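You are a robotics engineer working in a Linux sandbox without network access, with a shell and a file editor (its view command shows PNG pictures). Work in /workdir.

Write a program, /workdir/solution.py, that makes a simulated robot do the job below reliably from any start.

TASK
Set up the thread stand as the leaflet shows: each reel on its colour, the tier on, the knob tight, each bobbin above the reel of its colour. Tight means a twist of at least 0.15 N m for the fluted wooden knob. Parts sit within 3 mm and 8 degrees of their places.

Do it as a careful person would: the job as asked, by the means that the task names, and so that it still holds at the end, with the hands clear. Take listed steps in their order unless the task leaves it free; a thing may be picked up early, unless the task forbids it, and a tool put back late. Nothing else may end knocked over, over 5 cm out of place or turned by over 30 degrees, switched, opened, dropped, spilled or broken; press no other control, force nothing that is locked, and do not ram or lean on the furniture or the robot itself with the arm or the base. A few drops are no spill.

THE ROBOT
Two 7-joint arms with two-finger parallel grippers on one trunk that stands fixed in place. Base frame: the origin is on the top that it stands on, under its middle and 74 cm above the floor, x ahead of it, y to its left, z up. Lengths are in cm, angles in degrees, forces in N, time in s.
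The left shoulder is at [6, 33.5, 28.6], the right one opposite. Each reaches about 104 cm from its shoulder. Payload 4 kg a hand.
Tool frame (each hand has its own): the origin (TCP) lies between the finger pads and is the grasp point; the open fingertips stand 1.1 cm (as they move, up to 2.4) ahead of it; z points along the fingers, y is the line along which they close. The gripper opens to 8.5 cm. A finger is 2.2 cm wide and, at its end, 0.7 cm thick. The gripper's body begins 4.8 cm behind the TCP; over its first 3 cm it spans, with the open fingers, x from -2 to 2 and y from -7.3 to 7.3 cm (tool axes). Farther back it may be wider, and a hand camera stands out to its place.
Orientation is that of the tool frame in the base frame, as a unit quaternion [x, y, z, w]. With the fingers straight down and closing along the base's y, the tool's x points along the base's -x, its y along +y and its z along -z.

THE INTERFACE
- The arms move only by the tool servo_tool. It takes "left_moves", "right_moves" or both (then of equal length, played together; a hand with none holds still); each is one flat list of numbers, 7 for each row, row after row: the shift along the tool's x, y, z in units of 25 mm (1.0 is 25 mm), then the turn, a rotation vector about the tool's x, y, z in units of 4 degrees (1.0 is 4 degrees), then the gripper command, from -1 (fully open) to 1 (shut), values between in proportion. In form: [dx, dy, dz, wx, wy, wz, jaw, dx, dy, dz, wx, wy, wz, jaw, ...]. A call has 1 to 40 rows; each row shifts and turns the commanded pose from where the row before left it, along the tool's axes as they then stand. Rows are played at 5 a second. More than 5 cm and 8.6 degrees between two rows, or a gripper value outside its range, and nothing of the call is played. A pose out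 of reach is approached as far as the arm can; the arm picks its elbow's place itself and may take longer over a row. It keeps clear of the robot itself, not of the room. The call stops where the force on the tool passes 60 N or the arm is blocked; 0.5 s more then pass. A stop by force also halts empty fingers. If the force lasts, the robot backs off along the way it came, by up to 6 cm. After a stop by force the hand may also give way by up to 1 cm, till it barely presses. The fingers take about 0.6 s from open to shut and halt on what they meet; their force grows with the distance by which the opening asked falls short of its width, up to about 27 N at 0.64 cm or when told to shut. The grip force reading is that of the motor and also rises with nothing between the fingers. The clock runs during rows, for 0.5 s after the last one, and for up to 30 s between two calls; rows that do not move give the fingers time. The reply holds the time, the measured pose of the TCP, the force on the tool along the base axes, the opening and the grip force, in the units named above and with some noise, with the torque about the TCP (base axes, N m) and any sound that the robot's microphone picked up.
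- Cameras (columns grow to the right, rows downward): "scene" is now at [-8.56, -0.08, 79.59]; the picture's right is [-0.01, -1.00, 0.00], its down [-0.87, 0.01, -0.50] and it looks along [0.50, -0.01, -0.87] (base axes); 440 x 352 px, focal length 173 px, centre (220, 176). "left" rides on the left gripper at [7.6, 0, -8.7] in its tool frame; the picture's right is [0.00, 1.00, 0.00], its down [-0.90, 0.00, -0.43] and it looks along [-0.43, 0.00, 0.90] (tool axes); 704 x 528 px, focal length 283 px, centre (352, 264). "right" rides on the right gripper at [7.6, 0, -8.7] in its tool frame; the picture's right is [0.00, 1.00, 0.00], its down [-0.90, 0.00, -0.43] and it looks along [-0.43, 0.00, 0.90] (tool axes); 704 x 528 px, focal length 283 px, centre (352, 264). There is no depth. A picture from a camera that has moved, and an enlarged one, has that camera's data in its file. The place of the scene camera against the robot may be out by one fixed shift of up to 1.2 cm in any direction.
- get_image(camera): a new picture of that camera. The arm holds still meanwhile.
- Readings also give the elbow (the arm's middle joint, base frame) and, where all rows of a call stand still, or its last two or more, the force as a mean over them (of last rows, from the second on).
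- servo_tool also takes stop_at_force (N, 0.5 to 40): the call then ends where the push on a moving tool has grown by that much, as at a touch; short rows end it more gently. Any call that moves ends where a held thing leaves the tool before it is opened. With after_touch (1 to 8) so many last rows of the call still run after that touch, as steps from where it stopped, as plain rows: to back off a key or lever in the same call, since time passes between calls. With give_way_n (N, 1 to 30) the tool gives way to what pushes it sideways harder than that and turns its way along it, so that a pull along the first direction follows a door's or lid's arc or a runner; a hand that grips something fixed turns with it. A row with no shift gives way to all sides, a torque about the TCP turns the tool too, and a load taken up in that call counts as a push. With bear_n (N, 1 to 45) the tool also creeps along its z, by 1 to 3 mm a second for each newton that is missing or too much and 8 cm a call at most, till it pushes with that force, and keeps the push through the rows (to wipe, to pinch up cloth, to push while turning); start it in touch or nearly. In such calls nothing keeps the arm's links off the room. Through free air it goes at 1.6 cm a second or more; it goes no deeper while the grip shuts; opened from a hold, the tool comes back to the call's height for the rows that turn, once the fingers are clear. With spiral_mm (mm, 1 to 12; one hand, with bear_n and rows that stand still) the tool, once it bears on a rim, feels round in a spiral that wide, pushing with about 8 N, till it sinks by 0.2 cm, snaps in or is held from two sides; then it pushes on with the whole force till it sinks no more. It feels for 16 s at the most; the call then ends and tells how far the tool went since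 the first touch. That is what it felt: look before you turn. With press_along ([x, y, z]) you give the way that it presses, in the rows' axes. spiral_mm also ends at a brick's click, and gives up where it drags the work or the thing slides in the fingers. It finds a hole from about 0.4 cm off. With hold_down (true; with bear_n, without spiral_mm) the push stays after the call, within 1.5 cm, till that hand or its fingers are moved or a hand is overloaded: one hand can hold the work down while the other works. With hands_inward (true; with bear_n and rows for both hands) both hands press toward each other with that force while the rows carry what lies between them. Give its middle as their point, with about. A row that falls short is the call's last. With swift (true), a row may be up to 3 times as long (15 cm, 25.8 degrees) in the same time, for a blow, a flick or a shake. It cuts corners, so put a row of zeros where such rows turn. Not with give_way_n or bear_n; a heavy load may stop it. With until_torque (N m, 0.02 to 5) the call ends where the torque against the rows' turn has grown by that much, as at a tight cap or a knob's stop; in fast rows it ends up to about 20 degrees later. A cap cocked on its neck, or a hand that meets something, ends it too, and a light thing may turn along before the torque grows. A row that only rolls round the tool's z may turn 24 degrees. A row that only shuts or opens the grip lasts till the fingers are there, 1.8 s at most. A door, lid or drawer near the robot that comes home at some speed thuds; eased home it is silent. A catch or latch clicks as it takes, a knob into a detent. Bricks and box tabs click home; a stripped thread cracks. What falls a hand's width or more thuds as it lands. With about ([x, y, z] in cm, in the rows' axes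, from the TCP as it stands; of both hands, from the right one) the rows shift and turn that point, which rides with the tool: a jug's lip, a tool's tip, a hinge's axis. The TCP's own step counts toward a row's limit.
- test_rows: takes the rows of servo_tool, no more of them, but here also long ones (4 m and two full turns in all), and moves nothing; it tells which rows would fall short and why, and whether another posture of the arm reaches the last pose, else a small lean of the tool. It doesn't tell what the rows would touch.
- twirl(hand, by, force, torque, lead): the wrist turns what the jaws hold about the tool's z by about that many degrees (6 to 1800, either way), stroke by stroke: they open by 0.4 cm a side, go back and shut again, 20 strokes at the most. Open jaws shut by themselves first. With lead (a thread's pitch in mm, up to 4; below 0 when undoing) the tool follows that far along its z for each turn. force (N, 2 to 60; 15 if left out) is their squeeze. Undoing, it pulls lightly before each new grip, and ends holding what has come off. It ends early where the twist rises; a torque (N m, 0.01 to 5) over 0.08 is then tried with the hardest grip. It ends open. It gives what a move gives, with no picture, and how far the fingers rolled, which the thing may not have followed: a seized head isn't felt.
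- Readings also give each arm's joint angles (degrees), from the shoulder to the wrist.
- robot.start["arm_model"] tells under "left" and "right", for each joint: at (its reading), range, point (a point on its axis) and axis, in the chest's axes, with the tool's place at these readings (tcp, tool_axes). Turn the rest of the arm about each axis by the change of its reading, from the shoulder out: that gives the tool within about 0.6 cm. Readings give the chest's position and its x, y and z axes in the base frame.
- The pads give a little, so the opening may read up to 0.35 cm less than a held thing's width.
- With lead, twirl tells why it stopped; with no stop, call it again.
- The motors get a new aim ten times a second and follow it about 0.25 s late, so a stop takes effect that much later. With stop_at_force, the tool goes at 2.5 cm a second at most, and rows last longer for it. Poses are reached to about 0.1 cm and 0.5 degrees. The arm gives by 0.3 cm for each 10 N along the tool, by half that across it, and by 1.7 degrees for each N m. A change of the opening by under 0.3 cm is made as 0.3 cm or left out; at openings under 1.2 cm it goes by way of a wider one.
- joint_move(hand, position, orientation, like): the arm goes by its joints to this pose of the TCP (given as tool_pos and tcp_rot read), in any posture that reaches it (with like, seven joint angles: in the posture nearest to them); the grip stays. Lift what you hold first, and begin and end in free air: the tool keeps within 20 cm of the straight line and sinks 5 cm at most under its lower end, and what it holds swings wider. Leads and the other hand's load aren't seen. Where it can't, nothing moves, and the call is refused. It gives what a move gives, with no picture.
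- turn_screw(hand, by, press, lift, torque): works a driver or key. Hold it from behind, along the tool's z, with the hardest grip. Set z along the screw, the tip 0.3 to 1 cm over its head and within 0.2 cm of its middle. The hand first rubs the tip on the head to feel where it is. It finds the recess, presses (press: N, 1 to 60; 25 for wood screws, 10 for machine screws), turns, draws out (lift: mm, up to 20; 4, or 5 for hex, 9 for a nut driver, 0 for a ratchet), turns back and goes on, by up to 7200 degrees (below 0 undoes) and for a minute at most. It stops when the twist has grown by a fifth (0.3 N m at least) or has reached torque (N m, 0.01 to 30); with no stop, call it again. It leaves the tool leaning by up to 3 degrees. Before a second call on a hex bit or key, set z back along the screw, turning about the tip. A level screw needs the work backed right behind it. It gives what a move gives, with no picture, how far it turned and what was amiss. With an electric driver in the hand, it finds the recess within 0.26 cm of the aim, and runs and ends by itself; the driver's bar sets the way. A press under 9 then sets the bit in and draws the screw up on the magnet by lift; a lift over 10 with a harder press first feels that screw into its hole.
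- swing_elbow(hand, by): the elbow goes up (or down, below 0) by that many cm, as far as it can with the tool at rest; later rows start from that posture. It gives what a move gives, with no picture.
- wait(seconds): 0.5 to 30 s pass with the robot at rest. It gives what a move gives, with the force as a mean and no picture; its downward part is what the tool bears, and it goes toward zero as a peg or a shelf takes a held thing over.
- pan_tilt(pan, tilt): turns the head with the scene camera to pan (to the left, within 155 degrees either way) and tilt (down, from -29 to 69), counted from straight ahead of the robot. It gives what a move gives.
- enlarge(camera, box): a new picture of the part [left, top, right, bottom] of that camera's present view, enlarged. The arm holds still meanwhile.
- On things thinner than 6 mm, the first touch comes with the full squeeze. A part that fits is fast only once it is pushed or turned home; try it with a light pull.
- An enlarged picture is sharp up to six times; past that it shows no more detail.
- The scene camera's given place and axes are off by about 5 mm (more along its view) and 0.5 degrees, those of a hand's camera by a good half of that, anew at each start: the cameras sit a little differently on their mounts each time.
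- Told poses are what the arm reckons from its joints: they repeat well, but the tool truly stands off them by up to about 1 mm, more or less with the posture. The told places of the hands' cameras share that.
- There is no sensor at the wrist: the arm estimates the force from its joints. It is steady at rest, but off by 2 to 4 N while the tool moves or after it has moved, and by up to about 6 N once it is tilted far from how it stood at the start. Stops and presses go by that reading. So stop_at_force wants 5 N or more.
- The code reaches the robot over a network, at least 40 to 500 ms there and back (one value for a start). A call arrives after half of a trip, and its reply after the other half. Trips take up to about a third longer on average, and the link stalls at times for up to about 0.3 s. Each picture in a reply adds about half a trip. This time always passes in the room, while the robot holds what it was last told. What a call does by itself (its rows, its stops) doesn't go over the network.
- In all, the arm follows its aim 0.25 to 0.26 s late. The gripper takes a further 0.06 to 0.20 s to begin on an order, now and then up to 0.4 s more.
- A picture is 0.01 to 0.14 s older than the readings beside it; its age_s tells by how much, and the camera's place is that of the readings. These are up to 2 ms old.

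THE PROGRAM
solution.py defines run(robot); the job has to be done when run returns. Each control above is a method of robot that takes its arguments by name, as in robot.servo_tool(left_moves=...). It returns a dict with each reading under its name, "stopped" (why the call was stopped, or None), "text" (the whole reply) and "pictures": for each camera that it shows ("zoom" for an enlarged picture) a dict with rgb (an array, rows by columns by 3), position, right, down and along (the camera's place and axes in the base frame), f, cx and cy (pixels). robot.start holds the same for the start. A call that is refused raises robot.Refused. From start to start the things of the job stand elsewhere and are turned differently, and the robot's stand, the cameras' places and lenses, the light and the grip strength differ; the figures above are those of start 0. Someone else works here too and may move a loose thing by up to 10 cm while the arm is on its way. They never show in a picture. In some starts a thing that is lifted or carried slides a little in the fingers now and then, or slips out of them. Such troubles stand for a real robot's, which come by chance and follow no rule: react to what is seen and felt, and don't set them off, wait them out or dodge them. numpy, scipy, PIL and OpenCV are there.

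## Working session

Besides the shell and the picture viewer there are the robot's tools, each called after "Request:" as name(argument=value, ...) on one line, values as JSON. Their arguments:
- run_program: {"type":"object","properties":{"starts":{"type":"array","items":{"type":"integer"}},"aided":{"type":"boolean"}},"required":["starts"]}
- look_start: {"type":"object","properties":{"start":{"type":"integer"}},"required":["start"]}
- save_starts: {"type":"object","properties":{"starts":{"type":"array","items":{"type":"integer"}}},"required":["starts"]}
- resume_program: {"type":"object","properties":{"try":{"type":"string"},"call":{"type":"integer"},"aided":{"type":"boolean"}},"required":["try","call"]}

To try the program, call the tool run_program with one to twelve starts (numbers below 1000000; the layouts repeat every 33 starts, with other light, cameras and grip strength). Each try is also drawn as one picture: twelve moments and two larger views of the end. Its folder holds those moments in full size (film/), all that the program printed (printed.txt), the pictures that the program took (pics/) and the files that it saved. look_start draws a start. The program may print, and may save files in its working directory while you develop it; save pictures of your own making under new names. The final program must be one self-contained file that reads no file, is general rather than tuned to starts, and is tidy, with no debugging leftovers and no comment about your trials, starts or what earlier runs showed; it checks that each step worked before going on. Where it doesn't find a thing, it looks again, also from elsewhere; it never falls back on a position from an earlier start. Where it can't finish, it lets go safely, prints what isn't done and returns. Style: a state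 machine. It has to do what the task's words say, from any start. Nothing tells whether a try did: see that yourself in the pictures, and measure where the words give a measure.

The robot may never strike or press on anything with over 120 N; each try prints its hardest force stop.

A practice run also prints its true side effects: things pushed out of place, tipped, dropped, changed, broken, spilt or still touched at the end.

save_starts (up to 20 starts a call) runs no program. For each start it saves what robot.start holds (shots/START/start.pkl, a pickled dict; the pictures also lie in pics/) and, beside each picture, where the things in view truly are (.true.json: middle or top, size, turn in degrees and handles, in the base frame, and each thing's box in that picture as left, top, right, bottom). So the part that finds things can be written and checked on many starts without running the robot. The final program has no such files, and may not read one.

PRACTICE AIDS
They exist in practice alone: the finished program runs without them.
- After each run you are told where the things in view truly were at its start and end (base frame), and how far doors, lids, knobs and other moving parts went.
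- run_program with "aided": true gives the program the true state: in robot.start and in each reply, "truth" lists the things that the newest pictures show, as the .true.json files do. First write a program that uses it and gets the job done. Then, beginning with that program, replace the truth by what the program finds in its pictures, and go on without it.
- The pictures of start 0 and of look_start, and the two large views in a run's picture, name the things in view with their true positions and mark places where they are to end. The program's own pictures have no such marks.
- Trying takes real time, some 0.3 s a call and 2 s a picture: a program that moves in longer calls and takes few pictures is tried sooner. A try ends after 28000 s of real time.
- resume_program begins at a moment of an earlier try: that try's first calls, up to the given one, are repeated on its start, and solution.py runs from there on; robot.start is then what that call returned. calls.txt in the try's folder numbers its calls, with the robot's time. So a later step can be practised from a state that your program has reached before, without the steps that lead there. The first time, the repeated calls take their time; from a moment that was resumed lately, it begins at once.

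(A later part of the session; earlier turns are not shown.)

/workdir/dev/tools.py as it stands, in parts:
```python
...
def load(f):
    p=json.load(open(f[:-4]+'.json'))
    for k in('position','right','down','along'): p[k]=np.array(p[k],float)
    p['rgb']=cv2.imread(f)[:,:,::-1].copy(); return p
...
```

```bash
cd /workdir && python - <<'E'
import json,glob,numpy as np
from PIL import Image
P=np.array([38.9,-31.9,2.4])
out=[]
for f in sorted(glob.glob('runs/027_start84/pics/*.json')):
    if 'true' in f: continue
    d=json.load(open(f))
    try:
        v=P-np.array(d['position'])
    except Exception as e:
        print(f,list(d)); break
    z=v@np.array(d['along'])
    if z<=0: continue
    u=d['cx']+d['f']*(v@np.array(d['right']))/z; w=d['cy']+d['f']*(v@np.array(d['down']))/z
    im=Image.open(f[:-5]+'.png')
    if 20<u<im.size[0]-20 and 20<w<im.size[1]-20:
        out.append((f,round(u),round(w),round(d['f']/z,1)))
for o in out: print(o)
E
```

```text
('runs/027_start84/pics/000_left.json', 125, 135, np.float64(7.3))
('runs/027_start84/pics/000_right.json', 452, 188, np.float64(7.2))
('runs/027_start84/pics/000_scene.json', 234, 191, np.float64(2.1))
('runs/027_start84/pics/007_scene.json', 234, 191, np.float64(2.1))
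('runs/027_start84/pics/017_left.json', 503, 117, np.float64(6.3))
('runs/027_start84/pics/024_left.json', 529, 232, np.float64(6.5))
('runs/027_start84/pics/031_left.json', 392, 368, np.float64(6.9))
('runs/027_start84/pics/037_scene.json', 234, 191, np.float64(2.1))
('runs/027_start84/pics/045_left.json', 504, 114, np.float64(6.3))
('runs/027_start84/pics/052_left.json', 527, 234, np.float64(6.5))
('runs/027_start84/pics/055_left.json', 463, 339, np.float64(6.8))
('runs/027_start84/pics/064_right.json', 509, 208, np.float64(6.4))
('runs/027_start84/pics/071_right.json', 399, 370, np.float64(6.8))
('runs/027_start84/pics/078_right.json', 135, 309, np.float64(7.0))
('runs/027_start84/pics/089_zoom.json', 241, 191, np.float64(17.7))
('runs/027_start84/pics/096_zoom.json', 539, 399, np.float64(15.1))
('runs/027_start84/pics/1005_zoom.json', 349, 316, np.float64(58.4))
('runs/027_start84/pics/1012_zoom.json', 351, 236, np.float64(18.7))
('runs/027_start84/pics/1015_zoom.json', 242, 170, np.float64(17.7))
('runs/027_start84/pics/1023_zoom.json', 111, 334, np.float64(18.3))
('runs/027_start84/pics/1030_zoom.json', 345, 321, np.float64(58.4))
('runs/027_start84/pics/1037_zoom.json', 351, 236, np.float64(18.6))
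('runs/027_start84/pics/1039_zoom.json', 242, 170, np.float64(17.7))
('runs/027_start84/pics/1048_zoom.json', 113, 336, np.float64(18.3))
('runs/027_start84/pics/1056_zoom.json', 346, 317, np.float64(58.5))
('runs/027_start84/pics/1063_zoom.json', 352, 238, np.float64(18.6))
('runs/027_start84/pics/1066_zoom.json', 242, 169, np.float64(17.8))
('runs/027_start84/pics/1073_zoom.json', 342, 313, np.float64(58.8))
('runs/027_start84/pics/1080_zoom.json', 354, 261, np.float64(17.4))
('runs/027_start84/pics/1082_zoom.json', 242, 169, np.float64(17.8))
('runs/027_start84/pics/1090_zoom.json', 112, 335, np.float64(18.2))
('runs/027_start84/pics/1098_zoom.json', 348, 320, np.float64(58.1))
('runs/027_start84/pics/1105_zoom.json', 349, 238, np.float64(18.6))
('runs/027_start84/pics/1107_zoom.json', 242, 171, np.float64(17.7))
('runs/027_start84/pics/1115_zoom.json', 113, 335, np.float64(18.2))
('runs/027_start84/pics/111_zoom.json', 637, 507, np.float64(14.7))
('runs/027_start84/pics/1122_zoom.json', 347, 317, np.float64(58.3))
('runs/027_start84/pics/1129_zoom.json', 352, 236, np.float64(18.7))
('runs/027_start84/pics/1131_zoom.json', 242, 170, np.float64(17.7))
('runs/027_start84/pics/1139_zoom.json', 114, 337, np.float64(18.2))
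('runs/027_start84/pics/1147_zoom.json', 344, 316, np.float64(58.3))
('runs/027_start84/pics/1154_zoom.json', 351, 238, np.float64(18.6))
('runs/027_start84/pics/1157_zoom.json', 242, 168, np.float64(17.8))
('runs/027_start84/pics/1165_zoom.json', 113, 335, np.float64(18.2))
('runs/027_start84/pics/1173_zoom.json', 345, 318, np.float64(58.3))
('runs/027_start84/pics/1180_zoom.json', 350, 235, np.float64(18.6))
('runs/027_start84/pics/1182_zoom.json', 244, 169, np.float64(17.8))
('runs/027_start84/pics/1190_zoom.json', 112, 334, np.float64(18.2))
('runs/027_start84/pics/1197_zoom.json', 343, 318, np.float64(58.3))
('runs/027_start84/pics/1205_zoom.json', 352, 238, np.float64(18.7))
('runs/027_start84/pics/1207_zoom.json', 243, 169, np.float64(17.7))
('runs/027_start84/pics/1215_zoom.json', 112, 336, np.float64(18.2))
('runs/027_start84/pics/1222_zoom.json', 347, 317, np.float64(58.2))
('runs/027_start84/pics/1229_zoom.json', 352, 236, np.float64(18.7))
('runs/027_start84/pics/1232_zoom.json', 241, 172, np.float64(17.7))
('runs/027_start84/pics/1240_zoom.json', 113, 336, np.float64(18.2))
('runs/027_start84/pics/1247_zoom.json', 346, 317, np.float64(58.3))
('runs/027_start84/pics/1254_zoom.json', 350, 236, np.float64(18.7))
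('runs/027_start84/pics/1257_zoom.json', 243, 172, np.float64(17.7))
('runs/027_start84/pics/1265_zoom.json', 112, 334, np.float64(18.3))
('runs/027_start84/pics/1273_zoom.json', 345, 318, np.float64(58.2))
('runs/027_start84/pics/1280_zoom.json', 351, 237, np.float64(18.7))
('runs/027_start84/pics/1283_zoom.json', 243, 171, np.float64(17.7))
('runs/027_start84/pics/1291_zoom.json', 113, 336, np.float64(18.2))
('runs/027_start84/pics/1298_zoom.json', 347, 316, np.float64(58.2))
('runs/027_start84/pics/171_right.json', 569, 372, np.float64(11.0))
('runs/027_start84/pics/183_zoom.json', 593, 391, np.float64(42.3))
('runs/027_start84/pics/189_zoom.json', 626, 248, np.float64(49.5))
('runs/027_start84/pics/235_zoom.json', 468, 244, np.float64(47.4))
('runs/027_start84/pics/241_zoom.json', 498, 255, np.float64(64.2))
('runs/027_start84/pics/246_zoom.json', 543, 56, np.float64(81.9))
('runs/027_start84/pics/274_right.json', 396, 501, np.float64(8.1))
('runs/027_start84/pics/294_zoom.json', 80, 325, np.float64(51.8))
('runs/027_start84/pics/297_zoom.json', 349, 346, np.float64(50.1))
('runs/027_start84/pics/302_zoom.json', 352, 304, np.float64(58.7))
('runs/027_start84/pics/310_zoom.json', 348, 288, np.float64(16.7))
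('runs/027_start84/pics/312_zoom.json', 239, 191, np.float64(17.7))
('runs/027_start84/pics/318_zoom.json', 539, 401, np.float64(15.1))
('runs/027_start84/pics/346_zoom.json', 154, 379, np.float64(15.5))
('runs/027_start84/pics/354_zoom.json', 343, 319, np.float64(58.3))
('runs/027_start84/pics/361_zoom.json', 342, 288, np.float64(16.8))
('runs/027_start84/pics/363_zoom.json', 241, 191, np.float64(17.7))
('runs/027_start84/pics/369_zoom.json', 539, 401, np.float64(15.1))
('runs/027_start84/pics/375_zoom.json', 639, 507, np.float64(14.7))
('runs/027_start84/pics/436_zoom.json', 349, 237, np.float64(18.6))
('runs/027_start84/pics/438_zoom.json', 240, 168, np.float64(17.8))
('runs/027_start84/pics/446_zoom.json', 111, 336, np.float64(18.3))
('runs/027_start84/pics/454_zoom.json', 347, 320, np.float64(58.3))
('runs/027_start84/pics/461_zoom.json', 351, 236, np.float64(18.6))
('runs/027_start84/pics/463_zoom.json', 241, 169, np.float64(17.8))
('runs/027_start84/pics/472_zoom.json', 111, 334, np.float64(18.3))
('runs/027_start84/pics/479_zoom.json', 345, 317, np.float64(58.3))
('runs/027_start84/pics/486_zoom.json', 350, 236, np.float64(18.6))
('runs/027_start84/pics/490_zoom.json', 243, 170, np.float64(17.8))
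('runs/027_start84/pics/498_zoom.json', 112, 334, np.float64(18.3))
('runs/027_start84/pics/505_zoom.json', 350, 320, np.float64(58.4))
('runs/027_start84/pics/513_zoom.json', 353, 236, np.float64(18.6))
('runs/027_start84/pics/515_zoom.json', 239, 172, np.float64(17.7))
('runs/027_start84/pics/523_zoom.json', 112, 335, np.float64(18.3))
('runs/027_start84/pics/531_zoom.json', 344, 314, np.float64(58.5))
('runs/027_start84/pics/539_zoom.json', 352, 236, np.float64(18.6))
('runs/027_start84/pics/541_zoom.json', 242, 172, np.float64(17.7))
('runs/027_start84/pics/549_zoom.json', 110, 334, np.float64(18.3))
('runs/027_start84/pics/556_zoom.json', 349, 317, np.float64(58.3))
('runs/027_start84/pics/564_zoom.json', 353, 235, np.float64(18.6))
('runs/027_start84/pics/567_zoom.json', 243, 169, np.float64(17.7))
('runs/027_start84/pics/575_zoom.json', 113, 334, np.float64(18.3))
('runs/027_start84/pics/582_zoom.json', 347, 317, np.float64(58.3))
('runs/027_start84/pics/590_zoom.json', 350, 237, np.float64(18.5))
('runs/027_start84/pics/592_zoom.json', 240, 170, np.float64(17.8))
('runs/027_start84/pics/600_zoom.json', 110, 334, np.float64(18.3))
('runs/027_start84/pics/607_zoom.json', 346, 319, np.float64(58.4))
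('runs/027_start84/pics/615_zoom.json', 351, 236, np.float64(18.6))
('runs/027_start84/pics/618_zoom.json', 242, 169, np.float64(17.7))
('runs/027_start84/pics/626_zoom.json', 112, 335, np.float64(18.3))
('runs/027_start84/pics/634_zoom.json', 347, 317, np.float64(58.2))
('runs/027_start84/pics/642_zoom.json', 350, 236, np.float64(18.6))
('runs/027_start84/pics/644_zoom.json', 243, 168, np.float64(17.8))
('runs/027_start84/pics/652_zoom.json', 113, 334, np.float64(18.3))
('runs/027_start84/pics/659_zoom.json', 347, 317, np.float64(58.4))
('runs/027_start84/pics/667_zoom.json', 351, 238, np.float64(18.6))
('runs/027_start84/pics/670_zoom.json', 242, 169, np.float64(17.7))
('runs/027_start84/pics/678_zoom.json', 114, 335, np.float64(18.2))
('runs/027_start84/pics/685_zoom.json', 352, 318, np.float64(58.1))
('runs/027_start84/pics/692_zoom.json', 350, 236, np.float64(18.7))
('runs/027_start84/pics/694_zoom.json', 241, 168, np.float64(17.8))
('runs/027_start84/pics/703_zoom.json', 110, 332, np.float64(18.4))
('runs/027_start84/pics/710_zoom.json', 347, 316, np.float64(58.4))
('runs/027_start84/pics/717_zoom.json', 351, 235, np.float64(18.6))
('runs/027_start84/pics/720_zoom.json', 241, 170, np.float64(17.7))
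('runs/027_start84/pics/729_zoom.json', 111, 334, np.float64(18.3))
('runs/027_start84/pics/736_zoom.json', 348, 318, np.float64(58.2))
('runs/027_start84/pics/743_zoom.json', 350, 238, np.float64(18.6))
('runs/027_start84/pics/745_zoom.json', 241, 169, np.float64(17.8))
('runs/027_start84/pics/753_zoom.json', 112, 334, np.float64(18.2))
('runs/027_start84/pics/762_zoom.json', 349, 317, np.float64(58.4))
('runs/027_start84/pics/769_zoom.json', 351, 236, np.float64(18.6))
('runs/027_start84/pics/772_zoom.json', 242, 169, np.float64(17.7))
('runs/027_start84/pics/780_zoom.json', 112, 334, np.float64(18.2))
('runs/027_start84/pics/787_zoom.json', 345, 316, np.float64(58.4))
('runs/027_start84/pics/794_zoom.json', 352, 236, np.float64(18.6))
('runs/027_start84/pics/797_zoom.json', 243, 170, np.float64(17.7))
('runs/027_start84/pics/805_zoom.json', 110, 332, np.float64(18.3))
('runs/027_start84/pics/812_zoom.json', 344, 317, np.float64(58.4))
('runs/027_start84/pics/819_zoom.json', 352, 236, np.float64(18.6))
('runs/027_start84/pics/821_zoom.json', 242, 172, np.float64(17.7))
('runs/027_start84/pics/829_zoom.json', 110, 335, np.float64(18.3))
('runs/027_start84/pics/838_zoom.json', 346, 318, np.float64(58.5))
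('runs/027_start84/pics/845_zoom.json', 351, 235, np.float64(18.6))
('runs/027_start84/pics/848_zoom.json', 242, 170, np.float64(17.7))
('runs/027_start84/pics/856_zoom.json', 110, 333, np.float64(18.3))
('runs/027_start84/pics/863_zoom.json', 346, 316, np.float64(58.1))
('runs/027_start84/pics/870_zoom.json', 351, 237, np.float64(18.6))
('runs/027_start84/pics/873_zoom.json', 241, 171, np.float64(17.8))
('runs/027_start84/pics/881_zoom.json', 112, 335, np.float64(18.3))
('runs/027_start84/pics/888_zoom.json', 345, 314, np.float64(58.2))
('runs/027_start84/pics/895_zoom.json', 350, 235, np.float64(18.6))
('runs/027_start84/pics/897_zoom.json', 242, 169, np.float64(17.7))
('runs/027_start84/pics/905_zoom.json', 113, 336, np.float64(18.2))
('runs/027_start84/pics/913_zoom.json', 350, 317, np.float64(58.3))
('runs/027_start84/pics/920_zoom.json', 350, 238, np.float64(18.6))
('runs/027_start84/pics/923_zoom.json', 242, 170, np.float64(17.8))
('runs/027_start84/pics/931_zoom.json', 112, 333, np.float64(18.2))
('runs/027_start84/pics/939_zoom.json', 346, 317, np.float64(58.3))
('runs/027_start84/pics/946_zoom.json', 351, 237, np.float64(18.6))
('runs/027_start84/pics/948_zoom.json', 241, 169, np.float64(17.8))
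('runs/027_start84/pics/956_zoom.json', 342, 317, np.float64(58.8))
('runs/027_start84/pics/963_zoom.json', 356, 263, np.float64(17.5))
('runs/027_start84/pics/965_zoom.json', 243, 171, np.float64(17.7))
('runs/027_start84/pics/973_zoom.json', 111, 334, np.float64(18.2))
('runs/027_start84/pics/980_zoom.json', 347, 321, np.float64(58.1))
('runs/027_start84/pics/987_zoom.json', 351, 237, np.float64(18.6))
('runs/027_start84/pics/989_zoom.json', 243, 171, np.float64(17.7))
('runs/027_start84/pics/998_zoom.json', 110, 334, np.float64(18.3))
```

```bash
cd /workdir && python - <<'E'
import cv2,numpy as np
fs=['183','189','235','246','297','302','310','354','454']
ims=[cv2.resize(cv2.imread(f'runs/027_start84/pics/{f}_zoom.png'),(470,352)) for f in fs]
for i,f in zip(ims,fs): cv2.putText(i,f,(5,20),0,.7,(0,255,255),2)
cv2.imwrite('/tmp/m.png',np.vstack([np.hstack(ims[i:i+3]) for i in range(0,9,3)]))
E
```

```text
(no output)
```

View /tmp/m.png

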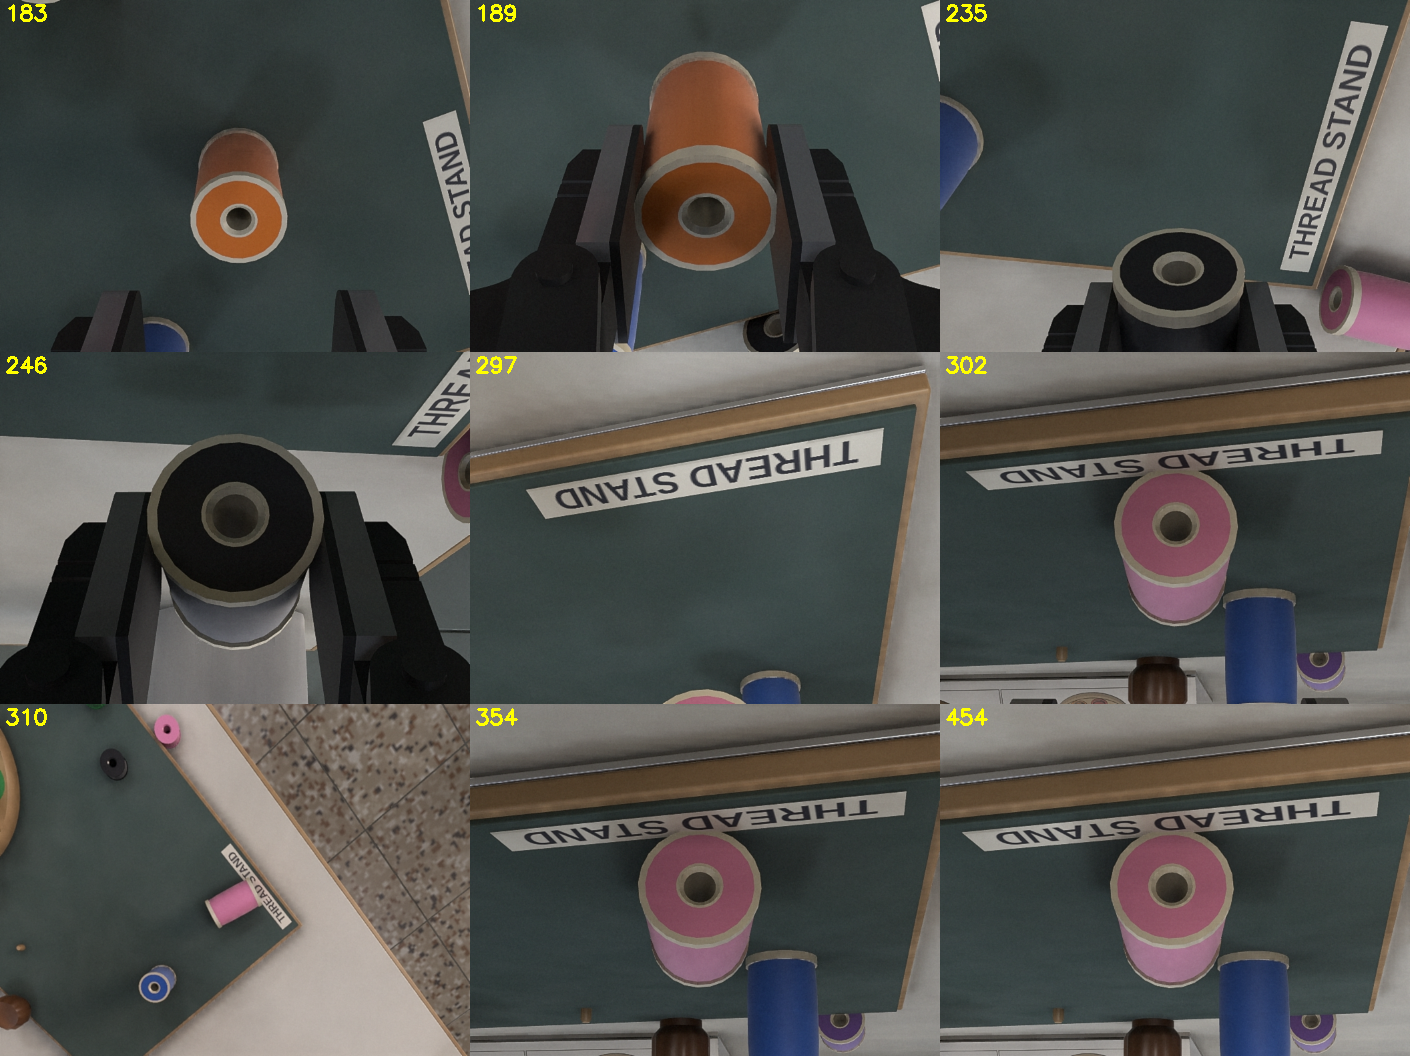

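```bash
cd /workdir && cat src/55_finding.py
```

```text
# ------------------------------------------------------------ finding things


def find_mat_roughly(view):
    """The dark green rectangle in the head's view, as (contrast, pose)."""
    xs, ys = np.arange(-20., 130), np.arange(-100., 100)
    uv = view.project(grid(xs, ys, [MAT_TOP])).reshape(len(xs), len(ys), 2).astype(np.float32)
    tone = np.log(cv2.remap(view.rgb, uv[..., 0], uv[..., 1], cv2.INTER_LINEAR, borderValue=(110, 100, 90)) + 4)
    matlike = 3 * np.clip(tone[..., 1] - tone[..., 0], -.1, .3) - np.maximum(tone.mean(2), 3.8)
    offsets, found = grid(span(40, 1), span(40, 1)), []
    for yaw in range(0, 180, 2):
        outside = (abs(offsets @ turn(UP, yaw))[:, :2] - MAT_HALF).max(1).reshape(81, 81)
        inner, outer = np.clip(.5 - outside, 0, 1) * (outside > -4), np.clip(.5 + outside, 0, 1) * (outside < 4)
        contrast = cv2.filter2D(matlike, -1, (inner / inner.sum() - outer / outer.sum()).astype(np.float32))
        i, j = np.unravel_index(contrast.argmax(), contrast.shape)
        found.append((float(contrast[i, j]), Pose((xs[i], ys[j], 0), turn(UP, yaw))))
    return max(found, key=first)


def locate(views, shape, poses, shifts, cell, free=RESTING, count=90, keep=1):
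    """The pose that suits the pictures best, starting from these, as (support, pose)."""
    found = []
    reaches = [reach for reach in (.9, .6, .4, .25, .15, .1, .06, .04, .03) if reach < 2 * cell][:6]
    for _, pose in search(views, shape, poses, shifts, cell, count)[:keep]:
        pose = refine(views, shape, pose, free, reaches)
        scores, counts = np.array([support(view, shape, pose) for view in views]).T
        found.append((float(scores @ counts / max(counts.sum(), 1)), pose))
    return max(found, key=first)


def find_mat(views, rough):
    poses = [rough.turned(turn(UP, yaw)) for yaw in span(4, .7)]
    return locate(views, MAT, poses, grid(span(4, .3), span(4, .3)), .3, count=150)


def find_leaflet(views, mat):
    """It stands beside one of the mat's long sides and faces it."""
    poses = [mat @ Pose(R=turn(UP, side)) @ Pose((0, MAT_HALF[1] + 9.5, 0), turn(UP, yaw))
             for side in (0, 180) for yaw in span(27, 1.5)]
    shifts = grid(span(16, .5), span(7, .35)) @ mat.R.T
    return locate(views, LEAFLET, poses, shifts, .25, count=120, keep=3)


def find_disc(views, shape, near, shifts, cell=.3):
    """The base or the tier, standing level, but for a multiple of 45 degrees."""
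    poses = [near.turned(turn(UP, yaw)) for yaw in np.arange(-22.5, 22.5, 15 * cell)]
    return locate(views, shape, poses, shifts, cell, count=160, keep=2)


WOOD = np.array([160., 130., 96.])
HUES = {'red': 2, 'orange': 25, 'yellow': 50, 'green': 130, 'blue': 221, 'purple': 267, 'pink': 337}


def colour_gain(views, base):
    """The gain that gives the base's wood its true colour in these views of one camera."""
    return WOOD / np.median(np.vstack([view.colours(base.apply(circle(3.2, BASE_TOP, 24))) for view in views]), axis=0)


def colour_of(shape, samples):
    """The colour that a part of this shape has by these samples ('' for the knob), or None if it can be none."""
    if len(samples) < 5:
        return None
    chroma = samples[:, 0] - samples[:, 1:].mean(1) + .866j * (samples[:, 1] - samples[:, 2])
    vivid = abs(chroma) >= np.percentile(abs(chroma), 55)
    hue, strength = np.angle(chroma[vivid].mean(), deg=True), abs(chroma[vivid].mean())
    saturation, shade = strength / samples[vivid].max(1).mean(), np.percentile(samples.mean(1), 40)
    if shape is KNOB:
        return '' if abs(hue - 22) < 9 and .2 < saturation < .62 and strength < 75 and shade < 115 else None
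    if np.median(abs(chroma)) < 11:
        greenish = np.median(samples[:, 1] - samples[:, ::2].mean(1))
        return 'black' if shade < 90 and greenish < 2 else None
    name = min(HUES, key=lambda name: abs(wrap(hue - HUES[name])))
    needed = (.5, 55) if name in ('orange', 'yellow') else (.22, 26)
    return name if abs(wrap(hue - HUES[name])) < 14 and saturation > needed[0] and strength > needed[1] else None


def read_patches(views, stand, base):
    """The colour round each peg, or None where it doesn't show."""
    names = []
    for peg in PEGS:
        ring = peg + circle(1.55, BASE_TOP + .05, 24)
        samples = [view.colours(base.apply(ring[stand.visible(ring, base.local(view.camera.p))])) for view in views]
        names.append(colour_of(REEL, np.vstack(samples)))
    return names


@dataclass
class Sighting:
    shape: Shape
    colour: str
    pose: Pose
    score: float
    weight: float


def resting_axes(shape):
    """The directions in which a part's axis may point while it rests or leans on something."""
    leans = {REEL: ((90, 180, 12), (70, 360, 20)), BOBBIN: ((90, 180, 15), (45, 360, 24)),
             KNOB: ((90, 360, 15), (180, 360, 360))}[shape]
    return [UP] + [towards(azimuth, lean) for lean, period, step in leans for azimuth in range(0, period, step)]


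def seeds(view, centre, reach):
    """Pixels near centre where a patch of a part's size stands out from what lies round it."""
    offsets = span(reach + 4, .2)
    points = (centre * [1, 1, 0] + grid(offsets, offsets, [2.])).reshape(len(offsets), -1, 3)
    uv = view.project(points).astype(np.float32)
    tone = cv2.remap(view.blurred(max(.7, .08 * view.scale(centre))), uv[..., 0], uv[..., 1], cv2.INTER_LINEAR,
                     borderMode=cv2.BORDER_REFLECT)
    levels = np.clip(100 * (tone - 3.2), 0, 255).astype(np.uint8)
    difference = (levels.astype(np.float32) - cv2.medianBlur(levels, 41)) / 100
    contrast = np.linalg.norm(difference - .6 * difference.mean(2, keepdims=True), axis=2) * view.shows(uv)
    contrast = cv2.morphologyEx(contrast, cv2.MORPH_OPEN, np.ones((3, 3)))
    contrast = cv2.GaussianBlur(contrast, (0, 0), 2.2)
    peaks = (contrast >= cv2.dilate(contrast, np.ones((9, 9)))) & (contrast > .07)
    peaks &= np.hypot(offsets[:, None], offsets) < reach
    return uv[peaks][np.argsort(-contrast[peaks])][:60].astype(float)


def rest(scene, view, shape, pose):
    """The pose laid onto what bears the part, where the picture leaves that open."""
    distance = np.linalg.norm(view.camera.p - pose.p)
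    axis = pose.axis if shape is KNOB or pose.axis[2] > 0 else -pose.axis
    lean = between(axis, UP)
    stable = min((0, 90, 180), key=lambda angle: abs(angle - lean))
    if abs(lean - stable) < 2 + distance / 8:
        axis = towards(bearing(axis), stable)
    options = []
    for rank, level in enumerate(scene.levels(pose.p, shape.top + shape.radius)):
        laid = Pose(view.at_height(view.project(pose.p), level + shape.drop(axis)), swing(UP, axis))
        doubt = .01 * distance * (rank > 0) + 3 * max(scene.depth_in_mat(laid.apply(shape.body)) - .2, 0)
        options.append((abs(laid.p[2] - pose.p[2]) + doubt, laid))
    _, laid = min(options, key=first)
    if abs(laid.p[2] - pose.p[2]) > .2 + .025 * distance and scene.depth_in_mat(pose.apply(shape.body)) < .4:
        return Pose(pose.p, laid.R)
    return refine([view], shape, laid, RESTING, (.08, .04))


def judge(view, shape, pose):
    """The sighting of a part at that pose, or None if edges or colour speak against it."""
    score, count = support(view, shape, pose)
    skin = shape.skin[(unit(pose.local(view.camera.p) - shape.skin) * shape.normals).sum(1) > .45]
    colour = colour_of(shape, view.colours(pose.apply(skin)))
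    if score > .48 and colour is not None:
        likelihood = 1. if abs(wrap(pose.lean, 90)) < 1 else .8
        return Sighting(shape, colour, pose, score, (score - .35) * count * shape.spacing * likelihood)
    return None


def sight(scene, view, shape, pose):
    return judge(view, shape, rest(scene, view, shape, refine([view], shape, pose, FREE, (.2, .12, .08, .05, .04))))


def identify(scene, view, uv, shapes, levels=(None,)):
    """The part that shows best near that pixel, or None."""
    found = []
    for shape, level in itertools.product(shapes, levels):
        if level is None:
            level = scene.levels(view.at_height(uv, 2.))[0]
        poses = [Pose(view.at_height(uv, level + shape.drop(axis)), swing(UP, axis)) for axis in resting_axes(shape)]
        reach = shape.top + .6
        matches = search([view], shape, poses, grid(span(reach, .12), span(reach, .12)), .11, 60)
        found += [sight(scene, view, shape, pose) for rank, (score, pose) in enumerate(matches)
                  if score > max(.3, matches[0][0] - .15) and (rank < 3 or pose.lean < 1)]
    return max(filter(None, found), key=lambda entry: entry.weight, default=None)


def distinct(found):
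    """Of sightings that take up the same place, the best; the best come first."""
    kept = []
    for entry in sorted(found, key=lambda entry: -entry.weight):
        if all(np.linalg.norm((entry.pose.p - other.pose.p)[:2]) > .7 * (entry.shape.radius + other.shape.radius)
               for other in kept):
            kept.append(entry)
    return kept


def spot_parts(scene, view, centre, reach):
    """The small parts that the view shows on the mat and the table within reach of centre."""
    covers = bodies(BASE, scene.base)
    covers.append(scene.leaflet.apply([on_sheet(x, up) for x in (-SHEET_HALF, SHEET_HALF) for up in (0, 29)]))
    for part in scene.parts:
        if part.fitted or (part is scene.tier and part.pose is not None):
            covers += bodies(part.shape, scene.pose_of(part))
    clear = view.behind(covers)
    found, left = [], clear
    for uv in seeds(clear, centre, reach):
        entry = identify(scene, view, uv, (REEL, BOBBIN, KNOB)) if left.shows(uv) else None
        if entry is not None and clear.shows(view.project(entry.pose.p)):
            found.append(entry)
            left = left.behind(bodies(entry.shape, entry.pose, 0.))
    return found


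def spot_on_stand(scene, view, part):
    """A part that has fallen onto the stand."""
    tops = [BASE_TOP, BASE_TOP + 2 * REEL.top] + [SHOULDER + TIER_DISC] * scene.tier.fitted
    clear = view.behind([body for other in scene.parts if other.fitted and other.colour == part.colour
                         for body in bodies(other.shape, scene.pose_of(other))])
    found = [identify(scene, view, uv, (part.shape,), scene.base.p[2] + np.array(tops))
             for uv in seeds(clear, scene.base.p, 12)]
    return [entry for entry in found if entry is not None and entry.colour == part.colour and entry.score > .58
            and clear.shows(view.project(entry.pose.p))]


def cone(*rings):
    """Turns that tip an upright axis over by each ring's lean, to so many sides."""
    return [np.eye(3)] + [swing(UP, towards(azimuth, lean)) for lean, count in rings
                          for azimuth in np.arange(count) * 360 / count]


def clocked(view, pose):
    """The tier's pose, turned about its axis till its pins and then its square hole suit the picture."""
    def best_turn(shape, yaws):
        turns = [pose @ Pose(R=turn(UP, yaw)) for yaw in yaws]
        return max(turns, key=lambda turned: support(view, shape, turned, .08)[0])

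    pose = refine([view], TIER, best_turn(TIER, span(45, 1.5)), FREE, (.1, .06, .04, .03, .02))
    return best_turn(HOLE, (0, 45))


def spot_tier(view, centre, reach):
    """The tier, which may lean on something: first by its rim, then by its hole and its pins."""
    rims = [Pose(view.at_height(view.project(centre), level + TIER.drop(R[:, 2])), R)
            for level in (0, MAT_TOP, 2.5, 4, 5.5, 7, 8.6, 10.5) for R in cone((10, 6), (22, 8), (38, 10))]
    rims = [refine([view], RIM, rim, FREE, (.4, .25, .15, .1))
            for _, rim in search([view], RIM, rims, grid(span(reach, .3), span(reach, .3)), .3, 48)[:24]]
    found, tried = [], []
    for rim in sorted(rims, key=lambda rim: -support(view, RIM, rim)[0])[:8]:
        if all(np.linalg.norm(rim.p - other.p) > 1 or between(rim.axis, other.axis) > 10 for other in tried):
            tried.append(rim)
            poses = [Pose(rim.p, R @ rim.R @ turn(UP, yaw)) for R in cone((6, 6)) for yaw in range(0, 90, 5)]
            pose = clocked(view, locate([view], TIER, poses, grid(span(.3, .1), span(.3, .1)), .15, FREE, 200, 4)[1])
            score = (support(view, RIM, pose)[0] + support(view, HOLE, pose)[0]) / 2
            found.append(Sighting(TIER, '', pose, score, 100 * score))
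    return [entry for entry in found if entry.score > .62]


def note(scene, found):
    """Takes sightings into the scene. Only a clear one moves a part far. Returns the parts that were seen."""
    seen = []
    for entry in distinct(found):
        part = next(part for part in scene.parts if (part.shape, part.colour) == (entry.shape, entry.colour))
        if part.fitted or part in seen:
            continue
        near = part.pose is not None and np.linalg.norm(part.pose.p - entry.pose.p) < 2.5
        doubted = any(np.linalg.norm(place - entry.pose.p) < 1.5 for place in part.decoys)
        if near or entry.score > .78 or (part.pose is None and not doubted):
            part.pose = entry.pose
            part.fitted = part.shape is not KNOB and scene.on_seat(part, entry.pose)
            seen.append(part)
    return seen


def polish(view, shape, pose, tool):
    """The pose of a held part, from one that may be off by a few mm, as (support, pose)."""
    ray = unit(pose.p - view.camera.p)
    poses = [pose.turned(turn(tool.R[:, 1], angle)).shifted(depth * ray)
             for angle in span(4, 2) for depth in span(.6, .15)]
    shifts = grid(span(.45, .035), span(.14, .035)) @ [unit(np.cross(ray, tool.R[:, 1])), tool.R[:, 1], ray]
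    poses = [refine([view], shape, pose, FREE, (.06, .04, .03, .02, .02))
             for _, pose in search([view], shape, poses, shifts, .04, 200)[:6]]
    return max(((support(view, shape, pose, .03)[0], pose) for pose in poses), key=first)


def find_held(view, shape, expected, tool):
    """A part between the fingers, where it may have slid and turned, as (support, pose)."""
    best = polish(view, shape, expected, tool)
    if best[0] < .8:
        poses = [expected.turned(turn(tool.R[:, 1], angle)) for angle in span(30 if shape is TIER else 90, 6)]
        if shape is BOBBIN or abs(expected.axis @ tool.R[:, 1]) > .35:
            poses += [Pose(expected.p, tool.R @ swing(UP, turn([0, 1, 0], angle) @ towards(90, skew)))
                      for skew in (-70, -50, -30, 30, 50, 70, 90) for angle in range(0, 360, 20)]
        shifts = grid(span(1.8, .1), [0], span(2.4, .15)) @ tool.R.T
        other = polish(view, shape, locate([view], shape, poses, shifts, .12, FREE, keep=5)[1], tool)
        best = other if other[0] > best[0] + .04 + .04 * other[1].gap(expected)[0] else best
    if shape is TIER:
        pose = clocked(view, best[1])
        return support(view, TIER, pose, .03)[0], pose
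    return best
```

```bash
cd /workdir && cat src/70_job.py
```

```text
# ------------------------------------------------------------------- the job

State = enum.Enum('State', 'SURVEY SWEEP NEXT SEARCH APPROACH GRASP CARRY SET_DOWN FIT VERIFY SCREW TIGHTEN '
                           'CHECK RECOVER GIVE_UP DONE')
MOST_VISITS, MOST_SETBACKS = 120, 12
KNOB_OPENING, KNOB_PITCH_MM = HANDLING[KNOB].width + 2 * FREE_GAP, 1.
TWIST, FIRM_TWIST = .25, .35


class Job:
    """The state machine. Each state is the method of its name and returns the next state."""

    def __init__(self, robot):
        self.robot, self.scene = robot, Scene()
        self.crew = Crew(robot, self.scene)
        self.arm = self.crew.arms[0]
        self.due = self.part = self.grip = self.goal = None
        self.to_seat, self.tight = True, False
        self.looks = self.misses = 0
        self.visits, self.setbacks = collections.Counter(), collections.Counter()

    def work(self):
        state = State.SURVEY
        while state is not State.DONE:
            self.visits[self.due] += 1
            if self.visits[self.due] > MOST_VISITS or self.setbacks[self.due] > MOST_SETBACKS:
                state = State.GIVE_UP
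            try:
                state = getattr(self, state.name.lower())()
            except (Trouble, self.robot.Refused) as trouble:
                print(f'{state.name}: {trouble}')
                self.setbacks[self.due] += 1
                state = State.DONE if state is State.GIVE_UP else State.RECOVER

    def planner(self, part=None, without=()):
        return Planner(self.scene, self.crew.arms, part or self.part, without)

    def survey(self):
        self.crew.survey((0, 12, -12, 25)[self.setbacks[self.due] % 4])
        return State.SWEEP

    def sweep(self):
        """Looks over the mat and its surroundings for the small parts."""
        note(self.scene, [entry for _, _, found in self.crew.scan(self.crew.tiles()) for entry in found])
        return State.NEXT

    def next(self):
        """Takes up the first step of the leaflet that is still open."""
        scene = self.scene
        if scene.knob.fitted and not self.tight:
            self.due = self.part = scene.knob
            return State.SCREW
        self.due = self.part = next((part for part in scene.parts if not part.fitted), None)
        self.to_seat, self.looks = True, 0
        if self.due is None:
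            return State.CHECK
        return State.SEARCH if self.due.pose is None else State.APPROACH

    def search(self):
        """Looks for a missing part, first where it was last, and from another side in each round."""
        scene, part = self.scene, self.part
        last = scene.base.p if part.last_place is None else part.last_place * [1, 1, 0]
        near, far = (sorted(spots, key=lambda spot: np.linalg.norm(spot - last))
                     for spots in ([scene.base.p, *self.crew.tiles()], self.crew.outskirts()))
        heading, lean = ((None, 0), (60, 25), (-60, 25), (0, -20))[self.setbacks[self.due] % 4]
        for spot, view, found in self.crew.scan([last] + near + far, heading, lean):
            note(scene, found + (spot_tier(view, spot, 14) if part is scene.tier else []))
            if part.pose is None and part is not scene.tier and np.linalg.norm(spot - scene.base.p) < 10:
                note(scene, spot_on_stand(scene, view, part))
            if part.pose is not None:
                return State.NEXT
        raise Trouble(f'the {part.name} is not to be seen')

    def approach(self):
        """Brings a hand over the part and looks closely. A neighbour that is in the way is moved first."""
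        part = self.part
        _, grip = self.planner().grip(self.to_seat)
        if grip is None:
            return self.choose_blocker()
        self.arm, before = grip.arm, part.pose
        self.crew.travel(grip.arm, grip.hover, grip.opening)
        if not self.crew.inspect(grip.arm, part):
            part.lose(before.p)
            part.decoys.append(before.p)
            return State.SEARCH
        if part.fitted:
            return State.NEXT
        self.looks += 1
        _, self.grip = self.planner().grip(self.to_seat, grip.arm)
        if self.grip is None:
            part.failed_grips.append((grip.arm.side, Pose(R=grip.tool.R)))
            return State.APPROACH
        if not grip.arm.is_at(self.grip.hover, 3, 20):
            if self.looks < 4:
                return State.APPROACH
            self.crew.travel(grip.arm, self.grip.hover, self.grip.opening)
        return State.GRASP

    def choose_blocker(self):
        def distance(other):
            return np.linalg.norm(other.pose.p - self.part.pose.p) - other.shape.radius

        for other in sorted(self.scene.loose(), key=distance):
            if other is not self.part and distance(other) < 9 and self.planner(without=[other]).grip()[1]:
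                self.part, self.to_seat = other, False
                return State.APPROACH
        self.part.lose(self.part.pose.p)
        raise Trouble(f'no hand gets at the {self.part.name}')

    def grasp(self):
        arm, grip, part = self.arm, self.grip, self.part
        part.failed_grips.append((arm.side, Pose(R=grip.tool.R)))
        arm.jaw = jaw_for(grip.opening)
        arm.settle(grip.hover, .12)
        if arm.move(grip.tool, .8, stop_at_force=TOUCH_FORCE) and not arm.is_at(grip.tool, .35):
            raise Trouble(f'the fingers met something on their way to the {part.name}')
        arm.set_opening(0.)
        held = squared_up(arm.tool.inverse() @ part.pose)
        width = grip_width(part.shape, held.axis[1])
        if not (.8 if abs(held.axis[1]) > .1 else width - .45) < arm.opening < width + .25:
            arm.set_opening(grip.opening)
            raise Trouble(f'the fingers did not close on the {part.name}')
        part.failed_grips.pop()
        arm.load, arm.held = part, held
        part.lose(part.pose.p)
        part.decoys.clear()
        self.misses = 0
        arm.move(arm.told.shifted(2.5 * UP), 1.25)
        return State.CARRY

    def carry(self):
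        """Takes the part over its seat, or over a free place if it can't be fitted as it is held."""
        arm, part = self.arm, self.part
        self.crew.see_load(arm)
        planner = self.planner()
        self.goal = planner.seating(arm, arm.held)[1] if self.to_seat and self.misses < 3 else None
        if self.goal is not None:
            self.crew.travel(arm, self.lookout())
            return State.FIT
        away = None if part is self.due else self.due.pose.p
        self.goal = planner.staging(arm, arm.held, part.last_place, away)[1]
        if self.goal is None:
            raise Trouble(f'there is no place for the {part.name}')
        self.crew.travel(arm, self.goal.shifted(LIFT * UP))
        return State.SET_DOWN

    def over_seat(self):
        return self.goal.shifted((HANDLING[self.part.shape].entry + .6) * UP)

    def lookout(self):
        """The pose from which the seat is measured; the tier is held aside, for it hides the stand."""
        aside = 7. * (self.part.shape is TIER) * towards(self.goal.yaw)
        return self.over_seat().shifted(.8 * UP - aside)

    def set_down(self):
        arm, part, scene = self.arm, self.part, self.scene
        held, place = arm.held, (self.goal @ arm.held).p
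        self.crew.see_load(arm)
        note(scene, spot_parts(scene, arm.unhidden(arm.look(around(place, part.shape.radius + 5, 0))), place, 12))
        room = Space(arm, scene).obstacles.to_things(place[None])[0] - part.shape.radius
        if (np.linalg.norm(arm.held.p - held.p) > .25 or between(arm.held.axis, held.axis) > 5 or room < .4
                or Space(arm, scene).clearance(self.goal, arm.opening + 2 * FREE_GAP) < -.1):
            return State.CARRY
        if arm.move(self.goal, .8, stop_at_force=TOUCH_FORCE) and not arm.is_at(self.goal, .5):
            raise Trouble(f'the {part.name} met something on its way down')
        arm.check_hold()
        part.pose = arm.tool @ arm.held
        part.regrips += 1
        arm.let_go(FREE_GAP)
        arm.move(arm.told.shifted(LIFT * UP), 1.5)
        if part.pose.lean < 40 or part.pose.lean > 140 and part.shape is not KNOB:
            part.pose = Pose((*part.pose.p[:2], MAT_TOP - part.shape.bottom), turn(UP, part.pose.yaw))
        return State.NEXT

    def fit(self):
        """Measures the part and its seat with the same camera, and lowers the part onto it."""
        arm, part, scene = self.arm, self.part, self.scene
        self.crew.see_load(arm)
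        seat = (scene.base @ scene.seat(part)).p
        close = around(seat, 5, 0) if part.shape in TWO_ENDED else around(seat - 2 * UP, 7.5, 3)
        if not self.crew.measure_stand([arm.unhidden(arm.look()), arm.unhidden(arm.look(close))]):
            self.misses += 1
            self.crew.find_stand([arm])
            raise Trouble('the stand was not where it had been')
        _, self.goal = self.planner().seating(arm, arm.held, arm.tool.yaw)
        if self.goal is None or not arm.is_at(self.lookout(), 2.5, 15):
            return State.CARRY
        arm.settle(self.over_seat())
        arm.check_hold()
        if not self.insert():
            self.misses += 1
            arm.move(Pose((*arm.told.p[:2], self.lookout().p[2]), arm.told.R), 1.)
            arm.move(self.lookout())
            return State.FIT if self.misses < 3 else State.CARRY
        arm.check_hold()
        arm.let_go(SEAT_GAP)
        part.fitted = True
        arm.move(arm.told.shifted(5 * UP), 1.)
        return State.VERIFY

    def insert(self):
        """Lowers the held part onto its seat till it touches. Tells whether it got there."""
        arm, shape = self.arm, self.part.shape
        arm.move(self.goal.shifted(-.1 * UP), .5, stop_at_force=TOUCH_FORCE)
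        left = arm.tool.p[2] - self.goal.p[2]
        if shape is TIER and left > .3 and arm.holds():
            arm.play([arm.told] * 3, bear_n=10, spiral_mm=3, press_along=(arm.tool.R.T @ -UP).tolist())
            left = arm.tool.p[2] - self.goal.p[2]
        return left < (HANDLING[KNOB].entry if shape is KNOB else .3)

    def verify(self):
        """Looks whether the part sits on its seat."""
        arm, part, crew = self.arm, self.part, self.crew
        seat = self.scene.pose_of(part).p
        close = around(seat, 4.5, 1) if part.shape in TWO_ENDED else around(seat - 2 * UP, 7.5, 3)
        view = arm.unhidden(arm.look(close))
        seen = crew.measure_stand([view])
        if part.shape is KNOB:
            seen = crew.knob_rise(view) is not None
        elif part.shape is not TIER:
            seen = crew.shows_seated(view, part)
        if not seen:
            part.lose(seat)
            raise Trouble(f'the {part.name} does not sit on its seat')
        return State.NEXT

    def screw(self):
        """Runs the knob down its thread, stroke by stroke, till the twist rises."""
        scene, crew = self.scene, self.crew
        ways = self.planner().from_above()
        if not ways:
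            raise Trouble('no hand gets at the knob')
        _, arm, tool = min(ways, key=first)
        self.arm, hold = arm, tool.p - scene.pose_of(scene.knob).p
        crew.travel(arm, tool.shifted(5 * UP), KNOB_OPENING)
        rise = crew.knob_rise(crew.see_stand(arm))
        if rise is None:
            scene.knob.lose(scene.base.p)
            raise Trouble('the knob is not on the stud')
        tool = Pose(scene.pose_of(scene.knob).p + hold + rise * UP, tool.R)
        arm.settle(tool.shifted(3 * UP))
        if arm.move(tool, .8, stop_at_force=TOUCH_FORCE) and not arm.is_at(tool, .35):
            raise Trouble('the fingers met something on their way to the knob')
        wrist = arm.joints[-1]
        for _ in range(5):
            arm.call('twirl', by=1800, lead=KNOB_PITCH_MM, torque=TWIST)
            if arm.reply['stopped'] or 'stopped: the' in arm.reply['text']:
                break
        self.tight = 'rose to the torque' in arm.reply['text']
        arm.set_opening(KNOB_OPENING)
        arm.roll(wrist - arm.joints[-1])
        return State.TIGHTEN

    def tighten(self):
        """Gives the knob a last firm turn while pressing the stand down, and looks whether it is home."""
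        arm, reached = self.arm, self.tight
        self.tight = False
        arm.roll(8)
        arm.set_opening(0.)
        reached |= arm.roll(40, 2., bear_n=8, until_torque=FIRM_TWIST)
        arm.set_opening(KNOB_OPENING)
        arm.move(arm.told.shifted(5 * UP), 1.)
        rise = self.crew.knob_rise(self.crew.see_stand(arm))
        if rise is None or rise > .3 or not reached:
            raise Trouble('the knob is not tight yet')
        self.tight = True
        return State.NEXT

    def check(self):
        """Looks the finished stand over, from further sides if need be, and takes the hands away."""
        scene, crew = self.scene, self.crew
        unseen = scene.bobbins
        for heading, lean in (None, 0), (60, 12), (-60, 12):
            self.arm = crew.aim(crew.arms, scene.base.p + 9 * UP, 30, heading, lean)
            view = crew.see_stand(self.arm)
            unseen = [part for part in unseen if not crew.shows_seated(view, part)]
            if not unseen:
                for arm in crew.arms:
                    crew.park(arm)
                print('The thread stand is set up.')
                return State.DONE
        for part in unseen:
            part.lose(scene.pose_of(part).p)
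        raise Trouble('not in place: ' + ', '.join(part.name for part in unseen))

    def recover(self):
        """Backs away upward; goes on with the part if the hand still has it."""
        arm = self.arm = self.crew.working
        if self.scene.mat is None:
            return State.SURVEY
        if arm.load is not None and not arm.holds():
            arm.load.lose(arm.tool.p)
            arm.load = None
        if arm.load is None and self.due is self.scene.knob and self.due.fitted:
            arm.set_opening(KNOB_OPENING)
        if arm.tool.p[2] < 25:
            arm.move(arm.told.shifted(5 * UP), 1.)
        return State.NEXT if arm.load is None else State.CARRY

    def give_up(self):
        """Tells what is left undone, sets down what is held and takes the hands away."""
        undone = [f'fit the {part.name}' for part in self.scene.parts if not part.fitted]
        undone += [] if self.tight else ['tighten the knob']
        print('Not done:', ', '.join(undone) or 'the last look at the stand')
        arm = self.crew.working
        if arm.holds():
            goal = self.planner(arm.load).staging(arm, arm.held, arm.load.last_place)[1]
            if goal is not None and self.crew.route(arm, goal.shifted(LIFT * UP)):
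                self.crew.travel(arm, goal.shifted(LIFT * UP))
            arm.move(Pose((*arm.told.p[:2], 1.), arm.told.R), .8, stop_at_force=TOUCH_FORCE)
            arm.let_go(FREE_GAP)
            arm.move(arm.told.shifted(LIFT * UP), 1.5)
        for arm in self.crew.arms:
            self.crew.park(arm)
        return State.DONE


def run(robot):
    Job(robot).work()
```

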